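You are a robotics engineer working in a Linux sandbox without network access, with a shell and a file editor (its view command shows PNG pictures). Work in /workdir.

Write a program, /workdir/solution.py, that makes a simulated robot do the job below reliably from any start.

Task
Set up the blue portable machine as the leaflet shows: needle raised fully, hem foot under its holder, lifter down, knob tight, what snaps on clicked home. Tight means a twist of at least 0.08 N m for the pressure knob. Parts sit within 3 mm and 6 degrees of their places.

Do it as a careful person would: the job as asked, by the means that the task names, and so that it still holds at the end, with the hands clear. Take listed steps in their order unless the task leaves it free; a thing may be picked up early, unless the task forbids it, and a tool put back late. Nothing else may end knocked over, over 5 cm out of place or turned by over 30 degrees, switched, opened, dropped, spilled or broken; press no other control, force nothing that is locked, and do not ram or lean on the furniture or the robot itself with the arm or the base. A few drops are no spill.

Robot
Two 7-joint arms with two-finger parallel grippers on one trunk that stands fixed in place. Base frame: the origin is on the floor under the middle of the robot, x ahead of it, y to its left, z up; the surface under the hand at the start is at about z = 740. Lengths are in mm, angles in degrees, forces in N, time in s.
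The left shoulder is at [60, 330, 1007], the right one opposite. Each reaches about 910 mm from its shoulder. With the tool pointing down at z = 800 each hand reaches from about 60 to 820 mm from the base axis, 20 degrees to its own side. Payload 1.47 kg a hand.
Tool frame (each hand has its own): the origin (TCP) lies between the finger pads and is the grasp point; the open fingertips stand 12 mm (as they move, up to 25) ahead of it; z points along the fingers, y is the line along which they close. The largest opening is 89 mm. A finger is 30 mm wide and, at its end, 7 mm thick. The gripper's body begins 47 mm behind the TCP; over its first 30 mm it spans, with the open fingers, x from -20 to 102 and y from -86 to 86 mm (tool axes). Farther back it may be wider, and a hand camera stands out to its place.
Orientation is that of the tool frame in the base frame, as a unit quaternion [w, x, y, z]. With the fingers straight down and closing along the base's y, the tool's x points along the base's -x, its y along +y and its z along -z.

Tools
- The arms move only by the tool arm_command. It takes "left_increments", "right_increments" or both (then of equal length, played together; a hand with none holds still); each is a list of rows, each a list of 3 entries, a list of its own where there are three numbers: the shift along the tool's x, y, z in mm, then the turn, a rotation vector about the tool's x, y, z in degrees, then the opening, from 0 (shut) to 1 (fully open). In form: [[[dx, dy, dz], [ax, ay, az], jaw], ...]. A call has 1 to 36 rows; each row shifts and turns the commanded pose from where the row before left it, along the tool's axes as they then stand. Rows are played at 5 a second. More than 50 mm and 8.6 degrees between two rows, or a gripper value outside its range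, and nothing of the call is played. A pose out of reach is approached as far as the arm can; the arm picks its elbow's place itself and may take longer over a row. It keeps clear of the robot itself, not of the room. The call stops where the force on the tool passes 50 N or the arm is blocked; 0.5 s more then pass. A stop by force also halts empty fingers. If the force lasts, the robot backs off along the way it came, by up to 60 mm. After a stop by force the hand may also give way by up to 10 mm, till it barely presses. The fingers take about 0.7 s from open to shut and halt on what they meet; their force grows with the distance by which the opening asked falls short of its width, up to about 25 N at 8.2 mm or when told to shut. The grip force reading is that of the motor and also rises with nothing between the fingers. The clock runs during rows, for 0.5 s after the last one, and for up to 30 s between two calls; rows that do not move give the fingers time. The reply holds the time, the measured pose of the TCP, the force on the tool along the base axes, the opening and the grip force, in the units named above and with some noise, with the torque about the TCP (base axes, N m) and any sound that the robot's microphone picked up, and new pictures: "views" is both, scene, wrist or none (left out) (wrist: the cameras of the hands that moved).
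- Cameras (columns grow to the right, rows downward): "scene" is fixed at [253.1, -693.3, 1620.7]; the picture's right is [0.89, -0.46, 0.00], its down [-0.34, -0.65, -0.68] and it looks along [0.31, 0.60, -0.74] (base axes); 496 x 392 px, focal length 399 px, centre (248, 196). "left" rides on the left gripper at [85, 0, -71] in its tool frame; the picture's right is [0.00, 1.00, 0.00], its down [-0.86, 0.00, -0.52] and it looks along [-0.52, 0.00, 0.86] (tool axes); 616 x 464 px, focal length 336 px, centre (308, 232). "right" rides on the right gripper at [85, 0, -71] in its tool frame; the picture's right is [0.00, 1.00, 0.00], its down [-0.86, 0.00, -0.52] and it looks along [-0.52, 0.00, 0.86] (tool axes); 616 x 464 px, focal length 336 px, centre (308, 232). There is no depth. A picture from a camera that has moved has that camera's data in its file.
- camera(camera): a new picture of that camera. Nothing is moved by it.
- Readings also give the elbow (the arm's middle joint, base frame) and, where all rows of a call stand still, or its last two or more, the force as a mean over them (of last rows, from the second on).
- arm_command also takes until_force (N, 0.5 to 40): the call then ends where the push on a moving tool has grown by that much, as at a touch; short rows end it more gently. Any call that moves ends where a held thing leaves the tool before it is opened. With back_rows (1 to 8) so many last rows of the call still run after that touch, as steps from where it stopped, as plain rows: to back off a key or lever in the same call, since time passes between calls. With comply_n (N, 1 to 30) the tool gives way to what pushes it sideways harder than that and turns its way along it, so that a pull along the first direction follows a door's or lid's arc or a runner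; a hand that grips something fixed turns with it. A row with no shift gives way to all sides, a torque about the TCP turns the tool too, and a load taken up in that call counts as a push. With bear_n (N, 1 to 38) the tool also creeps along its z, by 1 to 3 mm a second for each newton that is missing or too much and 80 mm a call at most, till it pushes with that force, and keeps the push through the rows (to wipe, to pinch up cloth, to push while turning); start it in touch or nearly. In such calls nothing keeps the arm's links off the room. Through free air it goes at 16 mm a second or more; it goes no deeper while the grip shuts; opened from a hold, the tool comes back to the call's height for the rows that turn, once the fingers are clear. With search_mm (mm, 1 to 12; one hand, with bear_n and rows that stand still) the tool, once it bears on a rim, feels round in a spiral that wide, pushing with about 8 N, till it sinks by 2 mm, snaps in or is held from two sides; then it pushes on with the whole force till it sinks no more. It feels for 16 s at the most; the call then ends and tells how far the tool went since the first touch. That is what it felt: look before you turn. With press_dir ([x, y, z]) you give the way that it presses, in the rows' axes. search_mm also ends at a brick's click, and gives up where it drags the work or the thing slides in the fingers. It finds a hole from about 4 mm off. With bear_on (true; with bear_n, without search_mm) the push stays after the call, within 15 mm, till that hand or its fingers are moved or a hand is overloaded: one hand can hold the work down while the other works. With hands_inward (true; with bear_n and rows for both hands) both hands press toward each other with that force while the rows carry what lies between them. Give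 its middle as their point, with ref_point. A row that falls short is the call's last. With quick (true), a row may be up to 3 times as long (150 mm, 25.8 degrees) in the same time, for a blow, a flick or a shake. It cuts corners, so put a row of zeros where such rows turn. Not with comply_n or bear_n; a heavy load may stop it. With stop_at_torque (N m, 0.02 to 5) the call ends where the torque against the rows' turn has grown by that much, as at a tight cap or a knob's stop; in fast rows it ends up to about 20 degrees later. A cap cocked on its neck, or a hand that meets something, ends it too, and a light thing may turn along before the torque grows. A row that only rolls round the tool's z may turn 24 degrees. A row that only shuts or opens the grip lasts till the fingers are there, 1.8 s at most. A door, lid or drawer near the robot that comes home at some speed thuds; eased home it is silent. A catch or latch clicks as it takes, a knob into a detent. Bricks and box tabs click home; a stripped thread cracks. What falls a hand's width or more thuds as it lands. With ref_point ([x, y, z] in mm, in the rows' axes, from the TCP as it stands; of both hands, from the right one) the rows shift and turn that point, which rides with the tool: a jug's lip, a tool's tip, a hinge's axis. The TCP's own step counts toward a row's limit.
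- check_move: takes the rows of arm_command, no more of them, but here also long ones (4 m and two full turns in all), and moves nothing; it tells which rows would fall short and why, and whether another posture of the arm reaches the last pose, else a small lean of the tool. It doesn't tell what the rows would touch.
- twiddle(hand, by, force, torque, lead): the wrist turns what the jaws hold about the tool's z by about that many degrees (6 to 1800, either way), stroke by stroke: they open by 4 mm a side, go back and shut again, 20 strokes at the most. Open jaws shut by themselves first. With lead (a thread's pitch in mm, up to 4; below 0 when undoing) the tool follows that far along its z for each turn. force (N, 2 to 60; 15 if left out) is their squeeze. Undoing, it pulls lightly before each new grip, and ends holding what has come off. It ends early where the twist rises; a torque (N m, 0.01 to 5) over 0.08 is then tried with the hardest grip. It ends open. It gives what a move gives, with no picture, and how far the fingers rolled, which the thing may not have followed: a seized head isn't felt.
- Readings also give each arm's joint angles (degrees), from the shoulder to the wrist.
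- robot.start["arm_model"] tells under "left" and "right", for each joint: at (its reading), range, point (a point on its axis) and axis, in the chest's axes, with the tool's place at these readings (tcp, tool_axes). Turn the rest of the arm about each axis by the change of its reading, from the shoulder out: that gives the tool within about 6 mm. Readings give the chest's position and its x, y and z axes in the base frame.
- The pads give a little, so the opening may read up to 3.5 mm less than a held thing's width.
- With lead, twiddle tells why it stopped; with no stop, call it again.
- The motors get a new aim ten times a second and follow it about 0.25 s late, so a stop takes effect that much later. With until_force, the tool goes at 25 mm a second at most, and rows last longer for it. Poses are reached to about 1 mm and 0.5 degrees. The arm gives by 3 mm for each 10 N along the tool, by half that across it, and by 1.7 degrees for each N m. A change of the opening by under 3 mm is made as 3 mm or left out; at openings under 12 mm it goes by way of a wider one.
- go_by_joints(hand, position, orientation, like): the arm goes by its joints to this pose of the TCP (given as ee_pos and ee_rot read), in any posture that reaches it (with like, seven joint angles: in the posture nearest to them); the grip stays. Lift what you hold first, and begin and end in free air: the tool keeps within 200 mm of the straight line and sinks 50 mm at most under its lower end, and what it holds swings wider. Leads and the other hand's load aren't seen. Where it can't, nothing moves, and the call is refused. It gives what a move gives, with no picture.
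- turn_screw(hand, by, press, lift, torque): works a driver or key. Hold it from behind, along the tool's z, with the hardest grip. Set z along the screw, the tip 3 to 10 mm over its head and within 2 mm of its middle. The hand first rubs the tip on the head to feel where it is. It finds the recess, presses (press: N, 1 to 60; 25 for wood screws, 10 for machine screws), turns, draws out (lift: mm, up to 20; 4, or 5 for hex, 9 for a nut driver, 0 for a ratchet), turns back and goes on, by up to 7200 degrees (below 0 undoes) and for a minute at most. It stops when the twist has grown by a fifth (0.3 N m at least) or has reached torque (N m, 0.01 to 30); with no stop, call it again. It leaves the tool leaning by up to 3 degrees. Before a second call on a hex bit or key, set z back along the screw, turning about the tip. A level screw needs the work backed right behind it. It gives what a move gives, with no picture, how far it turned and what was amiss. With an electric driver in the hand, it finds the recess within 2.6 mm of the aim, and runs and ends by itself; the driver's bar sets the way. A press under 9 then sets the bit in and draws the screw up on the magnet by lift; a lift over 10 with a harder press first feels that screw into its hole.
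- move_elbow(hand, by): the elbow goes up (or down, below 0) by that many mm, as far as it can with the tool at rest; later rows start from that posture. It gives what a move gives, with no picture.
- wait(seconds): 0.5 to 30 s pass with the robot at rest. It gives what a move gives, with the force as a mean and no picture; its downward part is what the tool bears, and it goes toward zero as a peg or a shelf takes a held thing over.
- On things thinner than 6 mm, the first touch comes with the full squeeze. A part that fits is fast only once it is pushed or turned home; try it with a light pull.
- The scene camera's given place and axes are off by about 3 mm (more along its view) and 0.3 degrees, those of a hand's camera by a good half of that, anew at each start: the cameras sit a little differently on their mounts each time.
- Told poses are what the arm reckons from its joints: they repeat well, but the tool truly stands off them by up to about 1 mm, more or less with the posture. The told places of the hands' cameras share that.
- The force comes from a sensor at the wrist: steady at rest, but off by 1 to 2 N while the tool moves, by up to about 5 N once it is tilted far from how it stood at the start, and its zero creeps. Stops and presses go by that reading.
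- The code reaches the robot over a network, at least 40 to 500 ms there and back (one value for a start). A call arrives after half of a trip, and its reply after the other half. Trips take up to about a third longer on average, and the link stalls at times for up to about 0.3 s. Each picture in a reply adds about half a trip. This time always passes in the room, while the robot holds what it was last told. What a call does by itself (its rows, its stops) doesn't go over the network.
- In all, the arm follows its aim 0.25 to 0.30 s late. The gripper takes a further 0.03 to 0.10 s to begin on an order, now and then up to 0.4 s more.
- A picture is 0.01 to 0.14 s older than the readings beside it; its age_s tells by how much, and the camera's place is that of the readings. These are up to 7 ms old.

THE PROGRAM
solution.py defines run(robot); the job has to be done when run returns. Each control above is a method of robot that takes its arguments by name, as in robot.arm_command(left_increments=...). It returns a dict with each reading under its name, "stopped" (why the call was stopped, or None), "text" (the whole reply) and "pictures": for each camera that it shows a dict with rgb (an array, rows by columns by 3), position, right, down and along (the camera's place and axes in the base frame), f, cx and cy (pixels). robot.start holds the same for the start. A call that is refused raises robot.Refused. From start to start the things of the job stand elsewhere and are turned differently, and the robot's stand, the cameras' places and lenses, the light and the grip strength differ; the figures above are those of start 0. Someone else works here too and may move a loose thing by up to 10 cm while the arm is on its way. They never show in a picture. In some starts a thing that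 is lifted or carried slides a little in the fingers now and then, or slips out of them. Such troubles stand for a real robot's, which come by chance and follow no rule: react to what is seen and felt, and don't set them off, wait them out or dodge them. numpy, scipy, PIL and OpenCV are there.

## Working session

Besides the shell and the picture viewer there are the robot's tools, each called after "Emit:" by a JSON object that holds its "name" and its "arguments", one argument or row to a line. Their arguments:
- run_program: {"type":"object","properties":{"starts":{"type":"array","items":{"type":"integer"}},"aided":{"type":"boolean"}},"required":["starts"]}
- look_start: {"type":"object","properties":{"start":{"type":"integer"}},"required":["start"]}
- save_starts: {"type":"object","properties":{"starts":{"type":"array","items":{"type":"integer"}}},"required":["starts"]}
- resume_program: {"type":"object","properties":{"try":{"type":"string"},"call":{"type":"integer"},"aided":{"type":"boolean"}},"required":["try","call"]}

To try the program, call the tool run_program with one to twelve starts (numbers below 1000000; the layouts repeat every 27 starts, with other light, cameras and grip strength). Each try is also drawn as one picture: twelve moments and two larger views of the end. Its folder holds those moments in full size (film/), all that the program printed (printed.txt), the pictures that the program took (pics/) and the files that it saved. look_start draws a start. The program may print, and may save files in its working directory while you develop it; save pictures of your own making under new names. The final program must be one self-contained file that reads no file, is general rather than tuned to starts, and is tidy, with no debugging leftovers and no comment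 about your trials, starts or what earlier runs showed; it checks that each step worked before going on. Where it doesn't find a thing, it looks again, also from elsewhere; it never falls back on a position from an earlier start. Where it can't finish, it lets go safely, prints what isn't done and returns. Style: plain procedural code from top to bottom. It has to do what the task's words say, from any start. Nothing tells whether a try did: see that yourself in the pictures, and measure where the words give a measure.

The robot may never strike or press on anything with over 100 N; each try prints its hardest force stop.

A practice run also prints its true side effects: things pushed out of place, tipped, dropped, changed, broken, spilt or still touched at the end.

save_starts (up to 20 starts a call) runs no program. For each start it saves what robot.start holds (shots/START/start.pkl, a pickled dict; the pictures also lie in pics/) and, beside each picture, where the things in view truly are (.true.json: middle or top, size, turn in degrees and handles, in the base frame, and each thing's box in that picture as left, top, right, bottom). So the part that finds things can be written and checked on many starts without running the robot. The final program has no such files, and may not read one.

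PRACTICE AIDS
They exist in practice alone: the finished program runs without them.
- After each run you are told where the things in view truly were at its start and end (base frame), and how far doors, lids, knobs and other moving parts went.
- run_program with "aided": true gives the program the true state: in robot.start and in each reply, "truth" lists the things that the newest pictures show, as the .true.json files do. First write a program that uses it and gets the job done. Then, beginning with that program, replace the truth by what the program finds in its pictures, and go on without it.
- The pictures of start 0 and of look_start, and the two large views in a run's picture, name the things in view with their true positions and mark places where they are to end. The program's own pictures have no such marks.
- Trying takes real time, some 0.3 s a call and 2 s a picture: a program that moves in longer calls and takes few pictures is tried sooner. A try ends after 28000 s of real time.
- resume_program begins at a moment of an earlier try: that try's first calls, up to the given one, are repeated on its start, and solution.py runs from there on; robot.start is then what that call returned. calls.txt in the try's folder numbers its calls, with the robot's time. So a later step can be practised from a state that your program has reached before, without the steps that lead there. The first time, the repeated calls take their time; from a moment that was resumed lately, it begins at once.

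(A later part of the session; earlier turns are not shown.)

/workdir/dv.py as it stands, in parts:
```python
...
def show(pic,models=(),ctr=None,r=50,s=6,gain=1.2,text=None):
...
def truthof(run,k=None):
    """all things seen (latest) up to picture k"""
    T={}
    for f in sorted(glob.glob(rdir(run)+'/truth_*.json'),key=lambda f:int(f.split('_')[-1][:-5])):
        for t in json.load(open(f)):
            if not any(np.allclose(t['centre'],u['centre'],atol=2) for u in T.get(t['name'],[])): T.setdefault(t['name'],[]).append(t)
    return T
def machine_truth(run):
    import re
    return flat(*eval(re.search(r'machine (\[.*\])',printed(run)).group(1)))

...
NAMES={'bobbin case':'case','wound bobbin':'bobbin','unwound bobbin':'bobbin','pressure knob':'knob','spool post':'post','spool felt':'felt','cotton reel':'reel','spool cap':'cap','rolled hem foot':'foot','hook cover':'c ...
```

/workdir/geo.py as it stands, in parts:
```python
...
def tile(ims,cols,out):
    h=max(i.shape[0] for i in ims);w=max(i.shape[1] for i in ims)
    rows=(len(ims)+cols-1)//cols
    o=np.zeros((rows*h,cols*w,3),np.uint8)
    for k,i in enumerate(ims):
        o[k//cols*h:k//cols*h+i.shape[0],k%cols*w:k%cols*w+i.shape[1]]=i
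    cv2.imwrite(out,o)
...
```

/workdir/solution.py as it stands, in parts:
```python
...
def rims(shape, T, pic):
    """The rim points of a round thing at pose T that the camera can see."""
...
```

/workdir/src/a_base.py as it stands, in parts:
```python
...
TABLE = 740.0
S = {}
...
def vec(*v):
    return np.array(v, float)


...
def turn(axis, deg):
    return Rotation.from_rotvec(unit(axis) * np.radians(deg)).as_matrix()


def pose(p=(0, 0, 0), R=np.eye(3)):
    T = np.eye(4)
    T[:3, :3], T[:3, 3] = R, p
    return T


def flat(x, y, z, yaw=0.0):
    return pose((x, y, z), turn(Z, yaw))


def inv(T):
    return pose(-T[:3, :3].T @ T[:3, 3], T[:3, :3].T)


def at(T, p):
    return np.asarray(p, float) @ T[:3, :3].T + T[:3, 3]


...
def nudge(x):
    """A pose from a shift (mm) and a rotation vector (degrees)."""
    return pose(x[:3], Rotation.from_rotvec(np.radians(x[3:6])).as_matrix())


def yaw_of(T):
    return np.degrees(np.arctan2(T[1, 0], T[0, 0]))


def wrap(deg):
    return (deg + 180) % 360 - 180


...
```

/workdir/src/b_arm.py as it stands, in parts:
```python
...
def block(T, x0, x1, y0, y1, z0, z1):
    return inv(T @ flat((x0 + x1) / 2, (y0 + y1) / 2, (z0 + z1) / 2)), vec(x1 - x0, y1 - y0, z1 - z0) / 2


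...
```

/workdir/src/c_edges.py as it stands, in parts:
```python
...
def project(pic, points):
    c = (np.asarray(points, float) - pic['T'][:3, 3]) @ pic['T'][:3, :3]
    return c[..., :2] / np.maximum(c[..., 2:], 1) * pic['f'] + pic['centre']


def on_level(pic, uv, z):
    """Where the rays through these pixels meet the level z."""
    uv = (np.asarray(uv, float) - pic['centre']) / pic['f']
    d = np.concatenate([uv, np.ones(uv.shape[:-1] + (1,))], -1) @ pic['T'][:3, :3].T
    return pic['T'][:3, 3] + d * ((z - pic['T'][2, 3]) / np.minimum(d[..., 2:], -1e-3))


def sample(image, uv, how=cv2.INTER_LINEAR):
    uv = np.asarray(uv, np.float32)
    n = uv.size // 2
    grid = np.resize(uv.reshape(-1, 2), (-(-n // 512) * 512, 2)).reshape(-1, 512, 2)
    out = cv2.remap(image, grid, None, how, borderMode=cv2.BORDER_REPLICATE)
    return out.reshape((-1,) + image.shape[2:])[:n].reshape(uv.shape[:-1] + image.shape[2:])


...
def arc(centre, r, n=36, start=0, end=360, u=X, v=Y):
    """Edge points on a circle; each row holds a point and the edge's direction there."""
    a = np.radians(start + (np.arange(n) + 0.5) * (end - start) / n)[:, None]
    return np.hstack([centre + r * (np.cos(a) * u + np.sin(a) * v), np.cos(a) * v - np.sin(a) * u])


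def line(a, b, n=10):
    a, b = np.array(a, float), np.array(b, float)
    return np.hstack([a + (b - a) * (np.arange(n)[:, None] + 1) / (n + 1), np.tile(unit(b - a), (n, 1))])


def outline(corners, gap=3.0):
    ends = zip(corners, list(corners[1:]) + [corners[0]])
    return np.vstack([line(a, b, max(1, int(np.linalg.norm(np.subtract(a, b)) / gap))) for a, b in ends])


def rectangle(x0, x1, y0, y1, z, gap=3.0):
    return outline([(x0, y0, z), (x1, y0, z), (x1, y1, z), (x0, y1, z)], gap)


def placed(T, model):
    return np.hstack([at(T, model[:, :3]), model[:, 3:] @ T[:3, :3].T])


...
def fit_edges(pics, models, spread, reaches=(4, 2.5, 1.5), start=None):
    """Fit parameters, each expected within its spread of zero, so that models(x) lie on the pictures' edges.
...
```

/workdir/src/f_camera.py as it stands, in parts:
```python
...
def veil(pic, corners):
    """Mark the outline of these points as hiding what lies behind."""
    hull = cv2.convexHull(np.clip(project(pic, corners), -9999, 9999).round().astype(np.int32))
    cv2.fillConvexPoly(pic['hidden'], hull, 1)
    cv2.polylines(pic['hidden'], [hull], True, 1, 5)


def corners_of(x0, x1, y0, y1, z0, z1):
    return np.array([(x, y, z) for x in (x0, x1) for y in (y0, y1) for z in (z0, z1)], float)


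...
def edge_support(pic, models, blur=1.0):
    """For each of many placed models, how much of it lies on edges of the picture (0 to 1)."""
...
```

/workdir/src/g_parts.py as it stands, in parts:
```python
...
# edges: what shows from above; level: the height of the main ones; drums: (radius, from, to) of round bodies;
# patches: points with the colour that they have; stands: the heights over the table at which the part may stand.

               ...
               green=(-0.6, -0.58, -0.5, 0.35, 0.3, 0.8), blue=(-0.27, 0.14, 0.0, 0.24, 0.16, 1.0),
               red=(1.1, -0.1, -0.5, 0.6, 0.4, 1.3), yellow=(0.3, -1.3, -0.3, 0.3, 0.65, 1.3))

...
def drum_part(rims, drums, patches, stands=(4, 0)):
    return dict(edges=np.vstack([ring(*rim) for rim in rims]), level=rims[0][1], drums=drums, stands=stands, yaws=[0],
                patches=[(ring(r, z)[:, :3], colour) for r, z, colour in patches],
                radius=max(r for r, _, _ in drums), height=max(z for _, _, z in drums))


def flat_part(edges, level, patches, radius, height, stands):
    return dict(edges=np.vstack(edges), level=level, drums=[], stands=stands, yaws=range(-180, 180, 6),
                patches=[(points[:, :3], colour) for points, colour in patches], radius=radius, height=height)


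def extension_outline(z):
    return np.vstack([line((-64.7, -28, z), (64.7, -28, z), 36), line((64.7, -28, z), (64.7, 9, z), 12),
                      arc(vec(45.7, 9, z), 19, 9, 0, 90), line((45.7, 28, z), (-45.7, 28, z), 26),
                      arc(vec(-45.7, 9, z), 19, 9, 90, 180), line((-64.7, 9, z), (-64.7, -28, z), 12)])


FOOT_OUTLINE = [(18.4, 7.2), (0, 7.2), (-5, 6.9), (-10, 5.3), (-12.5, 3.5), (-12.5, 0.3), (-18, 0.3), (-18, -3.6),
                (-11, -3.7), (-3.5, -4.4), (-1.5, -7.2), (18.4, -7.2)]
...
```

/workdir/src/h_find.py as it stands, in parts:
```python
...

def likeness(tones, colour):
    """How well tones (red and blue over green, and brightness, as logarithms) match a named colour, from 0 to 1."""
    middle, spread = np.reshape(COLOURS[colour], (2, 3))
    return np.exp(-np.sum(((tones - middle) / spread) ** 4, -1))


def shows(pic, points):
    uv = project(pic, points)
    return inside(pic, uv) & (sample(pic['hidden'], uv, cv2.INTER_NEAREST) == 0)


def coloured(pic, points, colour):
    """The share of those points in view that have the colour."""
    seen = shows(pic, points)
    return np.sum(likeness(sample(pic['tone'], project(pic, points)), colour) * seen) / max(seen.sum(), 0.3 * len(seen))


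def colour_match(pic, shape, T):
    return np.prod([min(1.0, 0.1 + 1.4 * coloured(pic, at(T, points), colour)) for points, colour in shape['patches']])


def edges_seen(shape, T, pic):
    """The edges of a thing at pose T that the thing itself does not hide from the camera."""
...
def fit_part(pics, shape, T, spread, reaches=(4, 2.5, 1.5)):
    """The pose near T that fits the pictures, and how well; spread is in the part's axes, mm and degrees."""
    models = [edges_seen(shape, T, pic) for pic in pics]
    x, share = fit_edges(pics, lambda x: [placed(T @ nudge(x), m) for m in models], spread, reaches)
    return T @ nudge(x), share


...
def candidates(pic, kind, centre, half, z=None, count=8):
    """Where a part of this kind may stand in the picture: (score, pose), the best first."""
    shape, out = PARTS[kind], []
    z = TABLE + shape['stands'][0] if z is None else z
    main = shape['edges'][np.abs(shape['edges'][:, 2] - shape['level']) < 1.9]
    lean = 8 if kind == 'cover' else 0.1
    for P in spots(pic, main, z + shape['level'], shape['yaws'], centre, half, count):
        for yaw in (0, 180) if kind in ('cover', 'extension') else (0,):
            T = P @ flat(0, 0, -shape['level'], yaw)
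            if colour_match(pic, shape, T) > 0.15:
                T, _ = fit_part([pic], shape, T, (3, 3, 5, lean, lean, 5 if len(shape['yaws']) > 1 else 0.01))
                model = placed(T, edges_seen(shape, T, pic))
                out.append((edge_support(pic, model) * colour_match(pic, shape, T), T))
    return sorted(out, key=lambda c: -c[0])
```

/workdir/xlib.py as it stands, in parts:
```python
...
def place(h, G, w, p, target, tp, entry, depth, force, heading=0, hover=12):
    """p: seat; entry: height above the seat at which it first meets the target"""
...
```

View /workdir/tmp/m.png

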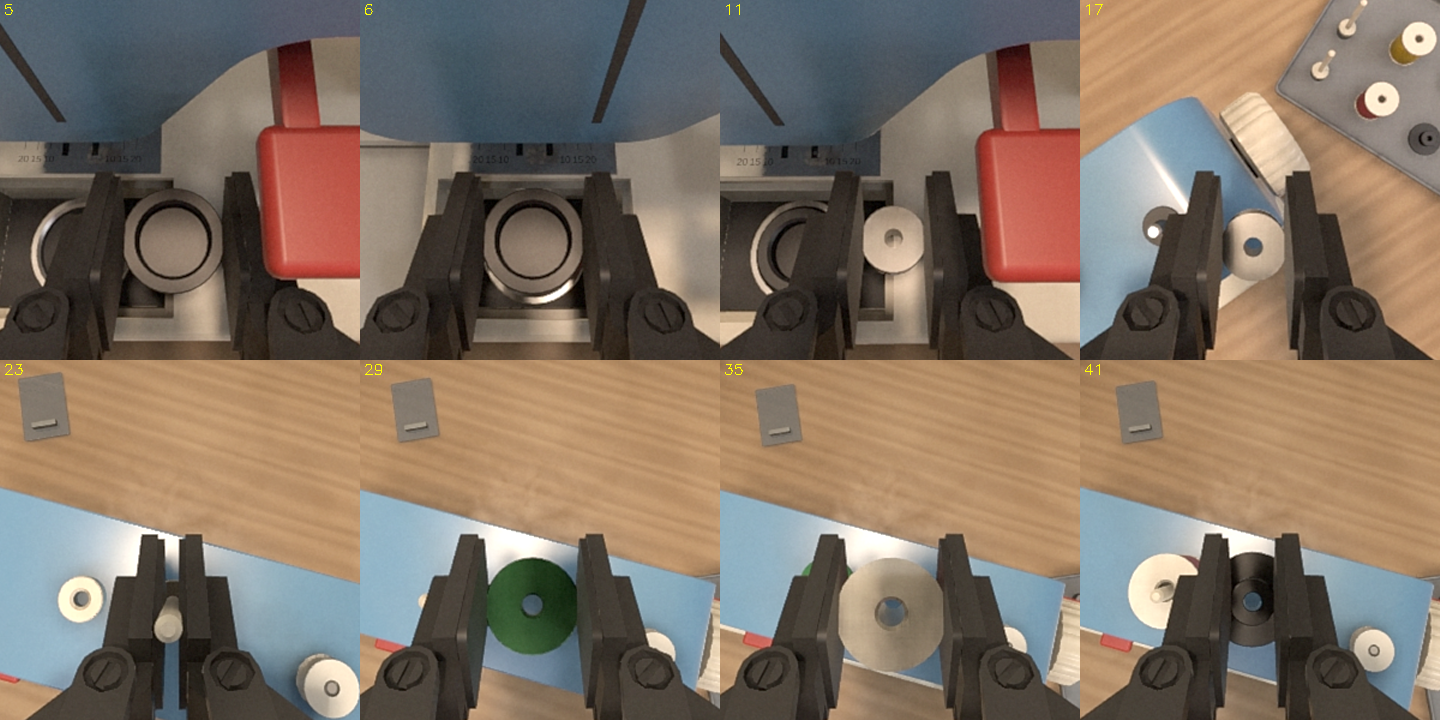

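```bash
cd /workdir; python3 - <<'E'
s=open('src/g_parts.py').read()
a=s.index('FOOT_OUTLINE'); 
s=s[:a]+'''FOOT_OUTLINE = [(17.6, 7.2), (0, 7.3), (-5.2, 7), (-10.1, 5.5), (-12.5, 3.8), (-12.4, 0.4), (-17.6, 0.3), (-17.7, -3.7),
                (-11, -3.8), (-3.4, -4.5), (-1.2, -7.3), (17.6, -7.3)]
RIB = -22.9
PARTS = {
    'case': drum_part([(16.15, 13), (12.25, 13)], [(16.15, 0, 13)], [(14, 13, 'dark')]),
    'bobbin': drum_part([(10.3, 11.5), (2.85, 11.5)], [(10.3, 0, 11.5)], [(6.8, 11.5, 'white'), (0.6, 11.5, 'dim')]),
    'knob': drum_part([(11, 16), (12.85, 13.8)], [(12.85, 0, 13.8), (11, 0, 16)], [(8, 16, 'metal'), (1, 16, 'metal')]),
    'post': drum_part([(7.9, 13), (2.55, 74.3)], [(7.9, 10, 13), (2.9, 0, 74)], [(5.5, 13, 'pale'), (0.5, 45, 'pale'), (0.5, 70, 'pale')], (7, 0)),
    'felt': drum_part([(14.9, 5), (3.3, 5)], [(14.9, 0, 5)], [(10, 5, 'green')], (12, 4, 0)),
    'reel': drum_part([(15, 42), (4.3, 42)], [(15, 0, 42)], [(12, 42, 'white'), (7, 42, 'white')]),
    'cap': drum_part([(15.6, 4), (6.9, 14), (3, 14)], [(15.6, 0, 4), (6.9, 0, 14)], [(12, 4, 'dark'), (5, 14, 'dark')]),
    'foot': flat_part([outline([(x, y, 1.2) for x, y in FOOT_OUTLINE], 1.2), line((19, -7, 2.6), (19, 7, 2.6), 12),
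                       rectangle(-3.2, -1.1, -4.2, 2.6, 1.2, 1)],
                      1.2, [(rectangle(2, 15, -4, 5, 2), 'metal'), (line((-5, -2, 2), (-15, -1.5, 2)), 'metal')], (19, 7.5, 5), (16, 4, 0)),
    'cover': flat_part([rectangle(-24.3, 24.3, -36.5, 36.5, z) for z in (3, 0)] + [rectangle(-12.6, 12.6, RIB - 2.6, RIB + 2.6, 12, 2)],
                       3, [(rectangle(-19, 19, -12, 31, 3), 'grey'), (rectangle(-20, 20, -33, -14, 3), 'grey')], (24.3, 36.5, 12), (0, 11)),
    'extension': flat_part([extension_outline(49.3)], 49.3,
                           [(rectangle(-55, 55, -20, 18, 50, 8), 'white'), (rectangle(-30, 30, -5, 5, 50, 8), 'white')], (65, 28.5, 50), (0,)),
}
ROUND = [kind for kind in PARTS if PARTS[kind]['drums']]
'''
s=s.replace("radius=max(r for r, _, _ in drums), height=max(z for _, _, z in drums))","size=np.max(drums, 0)[[0, 0, 2]])")
s=s.replace("def flat_part(edges, level, patches, radius, height, stands):","def flat_part(edges, level, patches, size, stands):").replace("radius=radius, height=height)","size=np.array(size, float))")
s=s.replace("-64.7","-64.4").replace("(64.7","(64.4").replace("45.7","45.4").replace("-28, z","-28.3, z").replace(" 28, z"," 28.3, z").replace(", 9, z",", 9.3, z")
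s=s.replace("red=(1.1,","pale=(0.09, -0.15, 0.5, 0.17, 0.19, 0.6), dim=(0, -0.1, -1.2, 0.8, 0.8, 1.7), wood=(0.29, -0.4, -0.2, 0.15, 0.17, 1.0),\n               red=(1.1,")
s=s.replace("# patches: points with the colour that they have; stands: the heights over the table at which the part may stand.","# patches: points with the colour that they have; stands: the heights over the table at which the part may stand;\n# size: half the length, half the width, and the height.")
open('src/g_parts.py','w').write(s)
E
cat > src/e_world.py <<'E'


# ---------------------------------------------------------------- the machine and the room
# The machine's frame has its origin on the table under the middle of the bobbin pit, x to the back, y to the left.

BED, TOP = 62.0, 237.0
STUD, WINDER = vec(56.4, 3.5, 238.8), vec(50.5, -221, 238.5)
SOCKETS = {'left': vec(56.6, -118.5, 247), 'right': vec(56.6, -172.7, 247)}
WHEEL, LIFTER = vec(55, -285, 186), vec(64, -62, 150)
BODY = [(19, 92.5, -40, 39, 120, TOP), (19, 92.5, -256, 39, 163, TOP), (8, 92.5, -262, -173, 0, 163), (24, 86, -290, -256, 155, 217),
        (-33, 97, -262, 43, 0, BED), (-41, 105, -270, 103, 0, 15), (5, 64, -75, -49, 143, 157), (42, 64, -8, 12, 70, 120)]
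LEAFLET = pose((182, 0, 0), turn(Y, 35)), (0, 150, 118, 560, 0, 310)

TOP_LINES = np.vstack([line((x, -225, TOP), (x, 15, TOP), 40) for x in (18.8, 92.3)])
STUD_EDGES = arc(STUD, 8.8, 30)
WINDER_EDGES = arc(WINDER, 8.15, 28)
SOCKET_EDGES = {side: np.vstack([arc(p, 9, 30), arc(p, 3, 14)]) for side, p in SOCKETS.items()}
RECESS_EDGES = rectangle(-24.6, 24.6, -36.8, 36.8, BED, 2.5)
RING_EDGES = np.vstack([arc(vec(0, 0, 44.3), r, 44) for r in (20.7, 16.8)])
PLATE_EDGES = np.vstack([rectangle(26.4, 76, -32, 32, BED), rectangle(43.2, 45.2, -3.5, 3.5, BED, 1.2)]
                        + [rectangle(33.8, 61.2, s * 4.7, s * 7.05, BED, 2) for s in (1, -1)])


def obstacles(but=None):
    """The room as blocks, the table with its trays first."""
    M = S['machine']
    if M is None:
        return [block(np.eye(4), 250, 1500, -1500, 1500, 0, 1020), block(np.eye(4), -500, 1500, 560, 900, 0, 2000)]
    room = [(-400, 800, -900, 900, -200, 10), (-900, 800, 565, 900, 0, 1500), (400, 800, -900, 900, 0, 1500)]
    studs = [(x - 9, x + 9, y - 9, y + 9, TOP, z) for (x, y, _), z in zip([STUD, WINDER, *SOCKETS.values()], (254, 256, 247, 247))]
    blocks = [block(M, *b) for b in room + BODY + studs] + [block(M @ LEAFLET[0], *LEAFLET[1])]
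    things = [(t['kind'], t['T']) for t in S['things'] if t is not but] + [(kind, M @ T) for kind, T in S['fitted']]
    for kind, T in things:
        x, y, z = PARTS[kind]['size']
        blocks.append(block(T, -x, x, -y, y, 0, z))
    return blocks
E
python3 - <<'E'
s=open('/workdir/src/h_find.py').read()
s+='''

def radius(kind):
    return PARTS[kind]['size'][:2].max()


def apart(A, B):
    return np.linalg.norm(A[:2, 3] - B[:2, 3])


def thread(pic, kind, T):
    """How red and how yellow the side of a bobbin or reel is, where it faces the camera."""
    r, _, height = PARTS[kind]['size']
    toward = np.degrees(np.arctan2(*(pic['T'][:2, 3] - T[:2, 3])[::-1]))
    points = np.vstack([arc(T[:3, 3] + k * height * Z, r - 1.2, 9, toward - 45, toward + 45)[:, :3] for k in (0.15, 0.3, 0.45)])
    return {colour: coloured(pic, points, colour) for colour in ('red', 'yellow')}


def in_the_open(pic):
    """The picture with the machine and the leaflet masked."""
    pic = dict(pic, hidden=pic['hidden'].copy())
    for T, box in [(np.eye(4), box) for box in BODY] + [LEAFLET]:
        corners = at(S['machine'] @ T, corners_of(*box))
        edges = np.vstack([np.linspace(a, b, 30) for a in corners for b in corners])
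        front = edges[at(inv(pic['T']), edges)[:, 2] > 15]
        if len(front):
            veil(pic, front)
    return pic


def notice(pic, kinds, centre, half):
    """Bring the list of loose things up to date with what the picture shows of these kinds around the centre."""
    pic, found = in_the_open(pic), []
    seen = [(score, kind, T) for kind in set(kinds) | set(ROUND) for score, T in candidates(pic, kind, centre, half)]
    for score, kind, T in sorted(seen, key=lambda c: -c[0]):
        if score > 0.38 and all(apart(T, t['T']) > 0.7 * max(radius(kind), radius(t['kind'])) for t in found):
            found.append(dict(kind=kind, T=T, score=score, **thread(pic, kind, T)))
    for old in S['things']:
        same = [t for t in found if t['kind'] == old['kind'] and apart(t['T'], old['T']) < 10]
        for t in same:
            t.update(red=max(t['red'], old['red']), yellow=max(t['yellow'], old['yellow']))
        looked = old['kind'] in set(kinds) | set(ROUND) and np.abs(old['T'][:2, 3] - centre[:2]).max() < half
        if not same and not (looked and shows(pic, at(old['T'], PARTS[old['kind']]['edges'][:, :3])).mean() > 0.7):
            found.append(old)
    S['things'] = found


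def locate(pics, kind, T):
    """The exact pose of a loose part near T, from pictures taken close by, and how well it fits."""
    shape, pics = PARTS[kind], [in_the_open(pic) for pic in pics]
    twist = 0.01 if kind in ROUND else 4
    if kind == 'cover':
        sight = (T[:3, 3] - pics[0]['T'][:3, 3]) / (T[2, 3] - pics[0]['T'][2, 3])
        level = [flat(*T[:3, 3] + sight * (TABLE + z - T[2, 3]), yaw_of(T)) for z in (0, 6, 12)]
        guesses = level + [level[1] @ nudge(vec(0, 0, 2, a, b, 0)) for a, b in ((12, 0), (-12, 0), (0, 16), (0, -16))]
        T, share = max((fit_part(pics, shape, G, (4, 4, 6, 10, 10, 4), (8, 5, 3, 1.5)) for G in guesses), key=lambda fit: fit[1])
        if T[2, 2] < np.cos(np.radians(3)) or T[2, 3] > TABLE + 3:
            return T, share
    T, share = fit_part(pics, shape, flat(*T[:3, 3], yaw_of(T)), (3, 3, 5, 0.01, 0.01, twist), (7, 4, 2.5, 1.5))
    around = arc(vec(*T[:2, 3], TABLE), radius(kind) + 8, 40)[:, :3]
    on_table = max(coloured(pic, around, 'wood') for pic in pics) > 0.7
    z = TABLE + min([0] if on_table or kind == 'cover' else [z for z in shape['stands'] if z] or [0], key=lambda z: abs(TABLE + z - T[2, 3]))
    if abs(z - T[2, 3]) > 6:
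        return T, share
    return fit_part(pics, shape, flat(*T[:2, 3], z, yaw_of(T)), (3, 3, 0.01, 0.01, 0.01, twist))


def machine_in(pic):
    """The middle of the largest blue patch, and the machine's pose if its top shows whole; None for what is not seen."""
    mask = cv2.morphologyEx((likeness(pic['tone'], 'blue') > 0.4).astype(np.uint8), cv2.MORPH_OPEN, np.ones((5, 5), np.uint8))
    count, labels, stats, _ = cv2.connectedComponentsWithStats(mask)
    large = [k for k in range(1, count) if stats[k, 4] > 1500]
    if not large:
        return None, None
    points = on_level(pic, np.argwhere(np.isin(labels, large))[::7, ::-1], TABLE + TOP)[:, :2]
    (x, y), (a, b), yaw = cv2.minAreaRect(points.astype(np.float32))
    if not 255 < max(a, b) < 330:
        return vec(x, y), None
    M = flat(x, y, TABLE, (yaw + 90 * (a > b) + 90) % 180 - 90) @ flat(min(a, b) / 2 - 92.3, 108, 0)
    edges = np.vstack([TOP_LINES, STUD_EDGES, WINDER_EDGES, *SOCKET_EDGES.values()])
    guesses = [M @ flat(dx, dy, 0, dyaw) for dx in range(-9, 10, 3) for dy in range(-15, 16, 3) for dyaw in (-2, 0, 2)]
    M = guesses[np.argmax(edge_support(pic, np.array([placed(G, edges) for G in guesses]), 2.0))]
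    x, share = fit_edges([pic], lambda x: [placed(M @ flat(*x), edges)], (4, 4, 0.01, 2), (6, 4, 2.5, 1.5))
    return points.mean(0), M @ flat(*x) if share > 0.45 else None
'''
open('/workdir/src/h_find.py','w').write(s)
E
cat > tmp/c12.py <<'E'
import sys,time; sys.path.insert(0,'/workdir')
from dv import *
for s in (1,2,3,5,8,9,13,14,15,17):
    r='13.%d'%s; M=machine_truth(r); T=truthof(r); t0=time.time()
    for k in (2,3):
        c,F=machine_in(pic(r,k)); print(s,k,c,None if F is None else (F[:2,3]-M[:2,3],round(yaw_of(F),2)),end=' ')
    S.update(machine=M,things=[],fitted=[])
    for k in (0,1,2):
        p=pic(r,k); notice(p,PARTS,on_level(p,p['centre'],740),300)
    print('%.0fs'%(time.time()-t0))
    used=[]
    for nm,l in T.items():
        for t in l if nm in NAMES else []:
            m=[u for u in S['things'] if u['kind']==NAMES[nm] and np.linalg.norm(u['T'][:2,3]-t['centre'][:2])<10]; used+=m
            if not m: print('   missed',nm,t['centre'])
            elif NAMES[nm] in('bobbin','reel'): print('   %s %.2f r%.2f y%.2f'%(nm[:7],m[0]['score'],m[0]['red'],m[0]['yellow']),end='')
            elif m[0]['score']<0.55: print('   low',nm,round(m[0]['score'],2),end='')
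    print('\n   false',[(u['kind'],round(float(u['score']),2),u['T'][:2,3].round().tolist()) for u in S['things'] if not any(u is v for v in used)])
    if s!=15:
        t=T['hook cover'][0]; p=pic(r,8); C=candidates(in_the_open(p),'cover',vec(*t['centre']),40)
        if C:
            F,share=locate([p,pic(r,9)],'cover',C[0][1]); print('   cover',[round(float(c[0]),2) for c in C],at(F,(0,0,6))-t['centre'],'yaw',round(wrap(yaw_of(F)-t['yaw']-90)),'tilt',np.degrees(np.arccos(F[2,2])).round(1),t['tilt'],round(share,2))
        else: print('   no cover')
E
time python3 tmp/c12.py
```

```text
1 2 [651.24 -34.  ] (array([-0.27, -2.74]), np.float64(-0.13)) 1 3 [643.47 -33.34] (array([-1.22, -3.08]), np.float64(-0.03)) 22s
   wound b 1.00 r0.38 y0.00   cotton  0.99 r0.64 y0.00   cotton  0.98 r0.00 y0.60   unwound 0.99 r0.00 y0.00   missed spool cap [637.0, -289.0, 751.0]
   missed spool cap [619.0, -351.0, 751.0]

   false [('knob', 0.67, [483.0, 330.0]), ('foot', 0.5, [329.0, 18.0]), ('foot', 0.48, [453.0, 14.0]), ('foot', 0.46, [340.0, 6.0]), ('case', 0.87, [618.0, -350.0]), ('case', 0.75, [636.0, -289.0]), ('knob', 0.55, [698.0, -373.0]), ('knob', 0.55, [717.0, -306.0]), ('extension', 0.46, [442.0, -631.0]), ('foot', 0.44, [751.0, -396.0]), ('foot', 0.43, [766.0, -345.0]), ('foot', 0.49, [772.0, 148.0]), ('foot', 0.45, [760.0, 163.0])]
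   cover [0.66, 0.48, 0.33, 0.33, 0.31, 0.26, 0.22, 0.07] [ 0.73 -2.19  0.62] yaw 0 tilt 8.1 10 0.95
2 2 [646.04 -94.27] None 2 3 [ 644.46 -132.28] (array([-0.64, -0.58]), np.float64(0.05)) 22s
   wound b 1.00 r0.00 y0.00   cotton  1.00 r0.74 y0.00   cotton  1.00 r0.00 y0.74   unwound 0.99 r0.00 y0.00
   false [('foot', 0.55, [438.0, -135.0]), ('foot', 0.49, [327.0, -160.0]), ('foot', 0.47, [424.0, -128.0]), ('knob', 0.57, [661.0, -411.0]), ('knob', 0.55, [669.0, -347.0]), ('cover', 0.47, [713.0, -445.0]), ('cover', 0.39, [516.0, -425.0]), ('foot', 0.52, [748.0, 512.0]), ('foot', 0.43, [439.0, 311.0])]
   cover [0.7, 0.49, 0.35, 0.34, 0.3, 0.27] [ 0.68  0.46 -0.49] yaw 0 tilt 7.2 9 0.89
3 2 [693.16  27.07] (array([-0.9 , -0.23]), np.float64(0.04)) 3 3 [695.77  14.52] (array([-1.16, -0.41]), np.float64(0.04)) 21s
   wound b 1.00 r0.37 y0.00   cotton  1.00 r0.93 y0.00   cotton  0.99 r0.00 y0.96   missed hook cover [845.0, 75.0, 746.0]
   unwound 1.00 r0.00 y0.00
   false [('case', 0.7, [543.0, -282.0]), ('knob', 0.59, [588.0, -224.0]), ('knob', 0.56, [577.0, -225.0]), ('foot', 0.5, [503.0, 123.0]), ('foot', 0.48, [493.0, 9.0]), ('foot', 0.47, [506.0, -2.0]), ('knob', 0.57, [615.0, -270.0]), ('foot', 0.51, [475.0, -544.0]), ('foot', 0.44, [464.0, -556.0]), ('case', 0.42, [441.0, -231.0])]
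   cover [0.6, 0.44, 0.22, 0.18, 0.18, 0.15, 0.14, 0.14, 0.14, 0.12] [-0.48 -1.79 -0.  ] yaw 0 tilt 0.0 0 0.96
5 2 [647.36 -92.76] None 5 3 [ 645.17 -133.92] (array([ 1.05, -0.52]), np.float64(-0.19)) 21s
   wound b 1.00 r0.00 y0.00   cotton  1.00 r0.54 y0.00   cotton  0.99 r0.00 y0.67   unwound 0.99 r0.00 y0.00   missed spool post [646.0, -425.0, 784.0]
   missed spool cap [540.0, -490.0, 751.0]

   false [('foot', 0.52, [786.0, 59.0]), ('foot', 0.5, [799.0, 48.0]), ('knob', 0.5, [820.0, 72.0]), ('foot', 0.46, [879.0, -275.0]), ('knob', 0.42, [529.0, 238.0]), ('case', 0.81, [540.0, -487.0]), ('knob', 0.58, [581.0, -407.0]), ('knob', 0.56, [611.0, -474.0]), ('knob', 0.43, [644.0, -423.0]), ('cover', 0.42, [665.0, -476.0]), ('cover', 0.42, [508.0, -552.0]), ('foot', 0.5, [753.0, 441.0]), ('foot', 0.46, [506.0, 368.0])]
   cover [0.75, 0.51, 0.36, 0.34, 0.32, 0.29, 0.22, 0.19, 0.17] [ 0.76 -0.14 -0.  ] yaw 0 tilt 0.0 0 0.85
8 2 [695.94 -22.14] (array([0.4 , 1.41]), np.float64(0.04)) 8 3 [697.1  -31.34] (array([-0.38,  1.33]), np.float64(0.2)) 20s
   wound b 0.99 r0.00 y0.00   low rolled hem foot 0.48   cotton  0.99 r0.69 y0.00   cotton  0.99 r0.00 y0.66   unwound 0.98 r0.00 y0.00   missed spool cap [630.0, -264.0, 751.0]

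   false [('case', 0.85, [630.0, -258.0]), ('foot', 0.5, [363.0, -20.0]), ('foot', 0.45, [380.0, -19.0]), ('foot', 0.44, [455.0, 72.0]), ('knob', 0.55, [708.0, -277.0]), ('foot', 0.51, [474.0, -590.0]), ('cover', 0.51, [222.0, -314.0]), ('foot', 0.45, [463.0, -602.0]), ('cover', 0.43, [223.0, -387.0])]
   cover [0.71, 0.5, 0.35, 0.34, 0.33, 0.31, 0.3, 0.28] [ 0.02  2.44 -0.03] yaw 0 tilt 8.9 10 0.75
9 2 [695.89  29.53] (array([1.41, 1.2 ]), np.float64(-0.09)) 9 3 [697.87  18.64] (array([0.76, 0.83]), np.float64(0.07)) 22s
   wound b 0.99 r0.00 y0.00   cotton  0.99 r0.75 y0.00   cotton  0.99 r0.00 y0.65   unwound 0.99 r0.00 y0.00   missed spool cap [593.0, -233.0, 751.0]

   false [('case', 0.87, [591.0, -289.0]), ('case', 0.83, [596.0, -226.0]), ('knob', 0.57, [657.0, -253.0]), ('knob', 0.57, [667.0, -256.0]), ('foot', 0.51, [459.0, 188.0]), ('foot', 0.5, [404.0, 87.0]), ('felt', 0.47, [530.0, -284.0]), ('foot', 0.46, [443.0, 181.0]), ('foot', 0.46, [412.0, 72.0]), ('knob', 0.55, [666.0, -304.0]), ('cover', 0.5, [222.0, -311.0]), ('foot', 0.5, [475.0, -544.0]), ('cover', 0.47, [223.0, -364.0]), ('foot', 0.44, [464.0, -556.0]), ('case', 0.42, [539.0, -598.0]), ('case', 0.4, [774.0, -595.0]), ('cap', 0.38, [733.0, -219.0]), ('cover', 0.43, [226.0, 314.0])]
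   cover [0.79, 0.56, 0.37, 0.35, 0.34, 0.29] [ 1.77 -0.18  0.23] yaw 0 tilt 1.1 0 0.95
13 2 [694.54 -20.23] (array([ 1.42, -0.18]), np.float64(-0.13)) 13 3 [697.19 -29.48] (array([ 0.54, -0.18]), np.float64(0.04)) 21s
   wound b 1.00 r0.01 y0.00   low spool felt 0.5   cotton  1.00 r0.82 y0.00   cotton  0.98 r0.00 y0.57   missed hook cover [544.0, 273.0, 756.0]
   unwound 0.99 r0.00 y0.00   missed spool cap [617.0, -338.0, 751.0]

   false [('knob', 0.55, [663.0, -276.0]), ('foot', 0.53, [521.0, -8.0]), ('foot', 0.49, [409.0, -30.0]), ('foot', 0.47, [528.0, 8.0]), ('foot', 0.44, [424.0, -37.0]), ('foot', 0.39, [518.0, -268.0]), ('case', 0.79, [614.0, -339.0]), ('knob', 0.57, [690.0, -320.0]), ('extension', 0.56, [484.0, -633.0]), ('knob', 0.55, [678.0, -261.0]), ('cover', 0.46, [222.0, -315.0]), ('extension', 0.39, [520.0, -594.0]), ('cover', 0.51, [224.0, 294.0]), ('cover', 0.46, [224.0, 404.0])]
   cover [0.49, 0.4, 0.35, 0.35, 0.34, 0.34, 0.31, 0.27, 0.25, 0.21] [ 1.16 -0.66  0.59] yaw -2 tilt 23.6 24 0.93
14 2 [694.22 -21.31] (array([-0.56, -0.17]), np.float64(-0.32)) 14 3 [693.6  -27.25] (array([-1.38, -0.94]), np.float64(-0.1)) 21s
   wound b 0.98 r0.00 y0.00   low bed extension 0.52   cotton  1.00 r0.78 y0.00   cotton  1.00 r0.00 y0.78   low hook cover 0.51   unwound 0.96 r0.00 y0.00   missed spool post [783.0, -303.0, 784.0]
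   missed spool post [783.0, -353.0, 784.0]

   false [('case', 0.75, [657.0, -289.0]), ('foot', 0.49, [878.0, 99.0]), ('cover', 0.43, [588.0, -304.0]), ('knob', 0.56, [741.0, -367.0]), ('knob', 0.56, [742.0, -302.0]), ('cover', 0.5, [223.0, -312.0]), ('foot', 0.49, [474.0, -589.0]), ('bobbin', 0.44, [786.0, -352.0]), ('foot', 0.43, [463.0, -602.0]), ('cover', 0.42, [222.0, -385.0]), ('cover', 0.51, [223.0, 295.0]), ('knob', 0.38, [220.0, 263.0])]
   cover [0.79, 0.56, 0.4, 0.37, 0.35, 0.33, 0.31, 0.3, 0.26, 0.25, 0.2, 0.2, 0.17] [-0.47 -0.35 -0.  ] yaw 0 tilt 0.0 0 0.89
15 2 [650.96  83.31] (array([-0.17,  0.37]), np.float64(0.05)) 15 3 [644.16  69.2 ] (array([-0.49, -0.15]), np.float64(0.04)) 21s
   missed wound bobbin [515.0, 389.0, 750.0]
   low spool felt 0.53   cotton  0.99 r0.67 y0.00   cotton  0.98 r0.00 y0.63   missed unwound bobbin [456.0, 378.0, 750.0]
   missed spool post [660.0, -147.0, 784.0]
   missed spool cap [538.0, -163.0, 751.0]
   missed spool cap [547.0, -228.0, 751.0]

   false [('case', 0.91, [548.0, -222.0]), ('case', 0.88, [539.0, -160.0]), ('knob', 0.58, [605.0, -169.0]), ('knob', 0.58, [596.0, -166.0]), ('knob', 0.56, [615.0, -236.0]), ('knob', 0.56, [605.0, -232.0]), ('foot', 0.49, [381.0, 175.0]), ('cover', 0.49, [490.0, -279.0]), ('foot', 0.44, [385.0, 158.0]), ('foot', 0.41, [420.0, 146.0]), ('bobbin', 0.62, [662.0, -145.0]), ('foot', 0.5, [426.0, -495.0]), ('foot', 0.48, [662.0, -123.0]), ('knob', 0.98, [515.0, 389.0]), ('knob', 0.97, [457.0, 377.0]), ('foot', 0.52, [470.0, 237.0]), ('foot', 0.52, [445.0, 245.0])]
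17 2 [695.19 -22.57] (array([0.06, 0.48]), np.float64(-0.01)) 17 3 [694.42 -31.26] (array([-0.67,  0.15]), np.float64(0.07)) 19s
   wound b 1.00 r0.08 y0.00   low rolled hem foot 0.54   cotton  0.99 r0.76 y0.00   cotton  0.99 r0.00 y0.77   unwound 1.00 r0.00 y0.00   missed spool post [761.0, -257.0, 784.0]
   low spool post 0.46
   false [('foot', 0.5, [424.0, -9.0]), ('foot', 0.5, [509.0, -85.0]), ('foot', 0.47, [526.0, -81.0]), ('foot', 0.47, [428.0, -25.0]), ('knob', 0.4, [538.0, -54.0]), ('bobbin', 0.58, [764.0, -256.0]), ('knob', 0.58, [714.0, -256.0]), ('knob', 0.55, [712.0, -324.0]), ('cover', 0.51, [222.0, -311.0]), ('foot', 0.51, [473.0, -589.0]), ('foot', 0.45, [462.0, -602.0])]
   cover [0.71, 0.49, 0.36, 0.34, 0.32, 0.28, 0.07, 0.06] [ 0.6  -0.13 -0.73] yaw 0 tilt 8.4 8 0.95
real	3m38.208s
user	3m33.649s
sys	0m2.708s
```

```bash
cd /workdir; cat > src/g_parts.py <<'E'


# ---------------------------------------------------------------- what the parts look like
# Each part's frame lies on its underside, turned as the machine's frame when the part is in its place.
# edges: what shows from above; level: the height of the main ones; drums: (radius, from, to) of round bodies;
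# patches: points on and around the part with the colours that they may have; size: half length, half width, height;
# stands: the heights over the table at which the part may stand in its tray.

COLOURS = dict(white=(0.07, -0.13, 0.65, 0.17, 0.17, 0.55), pale=(0.09, -0.15, 0.5, 0.17, 0.19, 0.6),
               grey=(0.05, -0.09, -0.25, 0.13, 0.15, 0.65), dark=(0.08, -0.14, -0.8, 0.22, 0.22, 0.9),
               dim=(0, -0.1, -1.2, 0.8, 0.8, 1.7), metal=(0.08, -0.12, 0.4, 0.25, 0.28, 1.1),
               green=(-0.6, -0.58, -0.5, 0.35, 0.3, 0.8), mint=(-0.36, -0.15, -0.3, 0.28, 0.15, 1.1),
               blue=(-0.27, 0.14, 0.0, 0.24, 0.16, 1.0), wood=(0.3, -0.41, -0.3, 0.16, 0.18, 1.0),
               red=(1.1, -0.1, -0.5, 0.6, 0.4, 1.3), yellow=(0.3, -1.3, -0.3, 0.3, 0.65, 1.3))


def ring(r, z):
    return arc(vec(0, 0, z), r, int(12 + 2.4 * r))


def round_part(rims, drums, patches, tray, stands=(4,)):
    size = np.max(drums, 0)[[0, 0, 2]]
    patches = [(ring(r, z), colour) for r, z, colour in patches] + [(ring(size[0] + 6, 0), tray + ' wood')]
    return dict(edges=np.vstack([ring(*rim) for rim in rims]), level=rims[0][1], drums=drums, patches=patches,
                size=size, stands=stands, yaws=[0])


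def flat_part(edges, level, patches, size, stands, yaws):
    return dict(edges=np.vstack(edges), level=level, drums=[], patches=patches, size=vec(*size), stands=stands, yaws=yaws)


RIB = -22.9
FOOT_OUTLINE = [(17.6, 7.2), (0, 7.3), (-5.2, 7), (-10.1, 5.5), (-12.5, 3.8), (-12.4, 0.4), (-17.6, 0.3), (-17.7, -3.7),
                (-11, -3.8), (-3.4, -4.5), (-1.2, -7.3), (17.6, -7.3)]
PARTS = {
    'case': round_part([(16.15, 13), (12.25, 13)], [(16.15, 0, 13)], [(14, 13, 'dark')], 'mint'),
    'bobbin': round_part([(10.3, 11.5), (2.85, 11.5)], [(10.3, 0, 11.5)], [(6.8, 11.5, 'white'), (0.6, 11.5, 'dim')], 'mint'),
    'knob': round_part([(11, 16), (12.85, 13.8)], [(12.85, 0, 13.8), (11, 0, 16)], [(8, 16, 'metal'), (1, 16, 'metal')], 'mint'),
    'post': round_part([(7.9, 13), (2.55, 74.3)], [(7.9, 10, 13), (2.9, 0, 74)],
                       [(5.5, 13, 'pale'), (0.5, 45, 'pale'), (0.5, 70, 'pale')], 'grey', (7,)),
    'felt': round_part([(14.9, 5), (3.3, 5)], [(14.9, 0, 5)], [(10, 5, 'green')], 'grey', (12, 4)),
    'reel': round_part([(15, 42), (4.3, 42)], [(15, 0, 42)], [(12, 42, 'white'), (7, 42, 'white')], 'grey'),
    'cap': round_part([(15.6, 4), (6.9, 14), (3, 14)], [(15.6, 0, 4), (6.9, 0, 14)], [(12, 4, 'dark'), (5, 14, 'dark')], 'grey'),
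    'foot': flat_part(
        [outline([(x, y, 1.2) for x, y in FOOT_OUTLINE], 1.2), line((19, -7, 2.6), (19, 7, 2.6), 12), rectangle(-3.2, -1.1, -4.2, 2.6, 1.2, 1)], 1.2,
        [(rectangle(2, 15, -4, 5, 2), 'metal'), (line((-5, -2, 2), (-15, -1.5, 2)), 'metal')]
        + [(line(a, b), 'mint wood') for a, b in (((-18, 12, 0), (22, 12, 0)), ((-18, -12, 0), (22, -12, 0)), ((24, -9, 2), (24, 9, 2)))],
        (19, 7.5, 5), (16, 4), range(0, 360, 8)),
    'cover': flat_part(
        [rectangle(-24.3, 24.3, -36.5, 36.5, z) for z in (3, 0)] + [rectangle(-12.6, 12.6, RIB - 2.6, RIB + 2.6, 12, 2)], 3,
        [(rectangle(-19, 19, -12, 31, 3), 'grey'), (rectangle(-20, 20, -33, -14, 3), 'grey')]
        + [(side, 'mint wood') for side in np.array_split(rectangle(-30, 30, -42, 42, 2), 4)],
        (24.3, 36.5, 12), (0,), range(0, 180, 6)),
    'extension': flat_part(
        [line((-64.4, -28.3, 49.3), (64.4, -28.3, 49.3), 36), line((-45.4, 28.3, 49.3), (45.4, 28.3, 49.3), 26)]
        + [line((x, -28.3, 49.3), (x, 9.3, 49.3), 12) for x in (-64.4, 64.4)]
        + [arc(vec(x, 9.3, 49.3), 19, 9, a, a + 90) for x, a in ((45.4, 0), (-45.4, 90))], 49.3,
        [(rectangle(-55, 55, -20, 18, 50, 8), 'white'), (rectangle(-30, 30, -5, 5, 50, 8), 'white'),
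         (rectangle(-80, 80, -44, 44, 25, 8), 'mint wood')],
        (65, 28.5, 50), (0,), range(0, 180, 4)),
}
ROUND = [kind for kind in PARTS if PARTS[kind]['drums']]
E
python3 - <<'E'
s=open('/workdir/src/h_find.py').read()
s=s.replace('''def likeness(tones, colour):
    """How well tones (red and blue over green, and brightness, as logarithms) match a named colour, from 0 to 1."""
    middle, spread = np.reshape(COLOURS[colour], (2, 3))
    return np.exp(-np.sum(((tones - middle) / spread) ** 4, -1))
''','''def likeness(tones, colours):
    """How well tones (red and blue over green, and brightness, as logarithms) match any of the named colours, 0 to 1."""
    ranges = [np.reshape(COLOURS[colour], (2, 3)) for colour in colours.split()]
    return np.max([np.exp(-np.sum(((tones - middle) / spread) ** 4, -1)) for middle, spread in ranges], 0)
''')
s=s.replace("coloured(pic, at(T, points), colour)) for points, colour in shape['patches']])","coloured(pic, at(T, p[:, :3]), colour)) for p, colour in shape['patches']])")
s=s.replace('''                T, _ = fit_part([pic], shape, T, (3, 3, 5, lean, lean, 5 if len(shape['yaws']) > 1 else 0.01))
                model = placed(T, edges_seen(shape, T, pic))
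                out.append((edge_support(pic, model) * colour_match(pic, shape, T), T))
''','''                T, share = fit_part([pic], shape, T, (3, 3, 5, lean, lean, 0.01 if kind in ROUND else 5))
                support = edge_support(pic, placed(T, edges_seen(shape, T, pic)))
                out.append((np.sqrt(support * share) * colour_match(pic, shape, T) * (0.8 if kind == 'knob' else 1), T))
''')
s=s.replace("z = TABLE + min([0] if on_table or kind == 'cover' else [z for z in shape['stands'] if z] or [0], key=lambda z: abs(TABLE + z - T[2, 3]))","z = TABLE + min([0] if on_table else shape['stands'], key=lambda z: abs(TABLE + z - T[2, 3]))")
s=s.replace("score > 0.38","score > 0.45")
open('/workdir/src/h_find.py','w').write(s)
s=open('/workdir/tmp/c12.py').read()
s=s[:s.index('    if s!=15')].replace("for k in (2,3):","for k in ():").replace("print('%.0fs'%(time.time()-t0))","print(s,'%.0fs'%(time.time()-t0),end='')").replace("m[0]['score']<0.55","m[0]['score']<0.65").replace("elif NAMES[nm] in('bobbin','reel')","elif 0").replace("for k in (0,1,2):","for k in eval(sys.argv[1]):").replace("print('   missed',nm,t['centre'])","print('   missed',nm,end='')")
open('/workdir/tmp/c13.py','w').write(s)
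E
python3 tmp/c13.py "(0,1,2)" > tmp/o1 & python3 tmp/c13.py "(4,5,-2)" > tmp/o2; wait; cat tmp/o1; echo; cat tmp/o2
```

```text
1 7s
   false []
2 7s
   false []
3 7s   missed hook cover   low spool cap 0.55
   false []
5 7s   low rolled hem foot 0.6   missed spool post
   false [('extension', 0.48, [831.0, 73.0])]
8 7s   low rolled hem foot 0.46   low pressure knob 0.65
   false []
9 7s   low pressure knob 0.64
   false []
13 7s   low spool felt 0.46   missed hook cover
   false []
14 7s   low pressure knob 0.62   missed spool post   missed spool post
   false []
15 7s   low spool post 0.53   low spool post 0.61
   false []
17 7s   low rolled hem foot 0.65   missed hook cover   missed spool post   low spool post 0.62
   false []

1 11s   low pressure knob 0.64
   false []
2 10s   low pressure knob 0.57   low spool cap 0.53
   false []
3 10s   missed hook cover   low pressure knob 0.62
   false []
5 10s   low bed extension 0.63
   false []
8 9s   low spool cap 0.55
   false []
9 10s   low pressure knob 0.58
   false []
13 10s   missed hook cover   low spool cap 0.65
   false []
14 10s   missed bed extension   low pressure knob 0.64
   false []
15 10s   missed spool felt   missed spool felt   missed cotton reel   missed cotton reel   low pressure knob 0.57   missed spool post   missed spool post   missed spool cap   missed spool cap
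   false []
17 10s   low hook cover 0.55   low pressure knob 0.6   low spool cap 0.47
   false []
```

```bash
cd /workdir; cat > tmp/c14.py <<'E'
import sys,time; sys.path.insert(0,'/workdir')
from dv import *
ims=[]
for s,k in ((13,0),(13,5),(13,8),(17,0),(17,5),(15,0),(15,5),(3,8)):
    r='13.%d'%s; S.update(machine=machine_truth(r)); t=truthof(r)['hook cover'][0]; p=in_the_open(pic(r,k))
    C=candidates(p,'cover',vec(*t['centre']),100); sh=PARTS['cover']
    F=C[0][1] if C else flat(*t['centre'][:2],t['centre'][2]-6,t['yaw']+90)
    print(s,k,[round(float(c[0]),2) for c in C],[round(float(coloured(p,at(F,q[:,:3]),c)),2) for q,c in sh['patches']],np.median(sample(p['tone'],project(p,at(F,sh['patches'][0][0][:,:3]))),0))
    R=int(70*336/np.linalg.norm(p['T'][:3,3]-F[:3,3]))
    ims.append(show(p,placed(F,edges_seen(sh,F,p)),r=R,s=125/R))
    q=dict(p,rgb=np.repeat((likeness(p['tone'],'grey')*255*(1-p['hidden'])).astype(np.uint8)[...,None],3,2)); ims.append(show(q,placed(F,edges_seen(sh,F,p))[:1],ctr=project(p,F[:3,3]),r=R,s=125/R))
tile(ims,6,'tmp/m.png')
E
python3 tmp/c14.py
```

```text
13 0 [0.79, 0.59, 0.27, 0.25, 0.18, 0.17] [0.96, 0.96, 0.91, 0.83, 0.83, 0.95] [ 0.01 -0.06 -0.19]
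13 5 [0.88, 0.64] [0.98, 0.98, 0.76, 0.85, 0.91, 0.87] [ 0.02 -0.05 -0.21]
13 8 [0.55, 0.45, 0.22, 0.22, 0.21, 0.19] [0.97, 0.96, 0.97, 0.98, 0.85, 0.95] [ 0.01 -0.06 -0.23]
17 0 [0.76, 0.53, 0.0] [1.0, 1.0, 0.93, 0.98, 0.95, 0.89] [ 0.03 -0.09 -0.11]
17 5 [0.68, 0.49, 0.1] [0.99, 0.94, 0.93, 0.96, 0.92, 0.83] [ 0.02 -0.09 -0.1 ]
15 0 [0.71, 0.55, 0.23, 0.2, 0.15] [1.0, 0.99, 1.0, 0.95, 0.98, 0.95] [ 0.03 -0.09 -0.17]
15 5 [0.74, 0.5] [1.0, 0.99, 0.99, 0.94, 0.98, 0.97] [ 0.03 -0.09 -0.15]
3 8 [0.77, 0.57, 0.16, 0.14, 0.11, 0.09, 0.09, 0.09, 0.04] [0.75, 0.7, 0.98, 0.94, 0.99, 1.0] [ 0.1  -0.14 -0.12]
```

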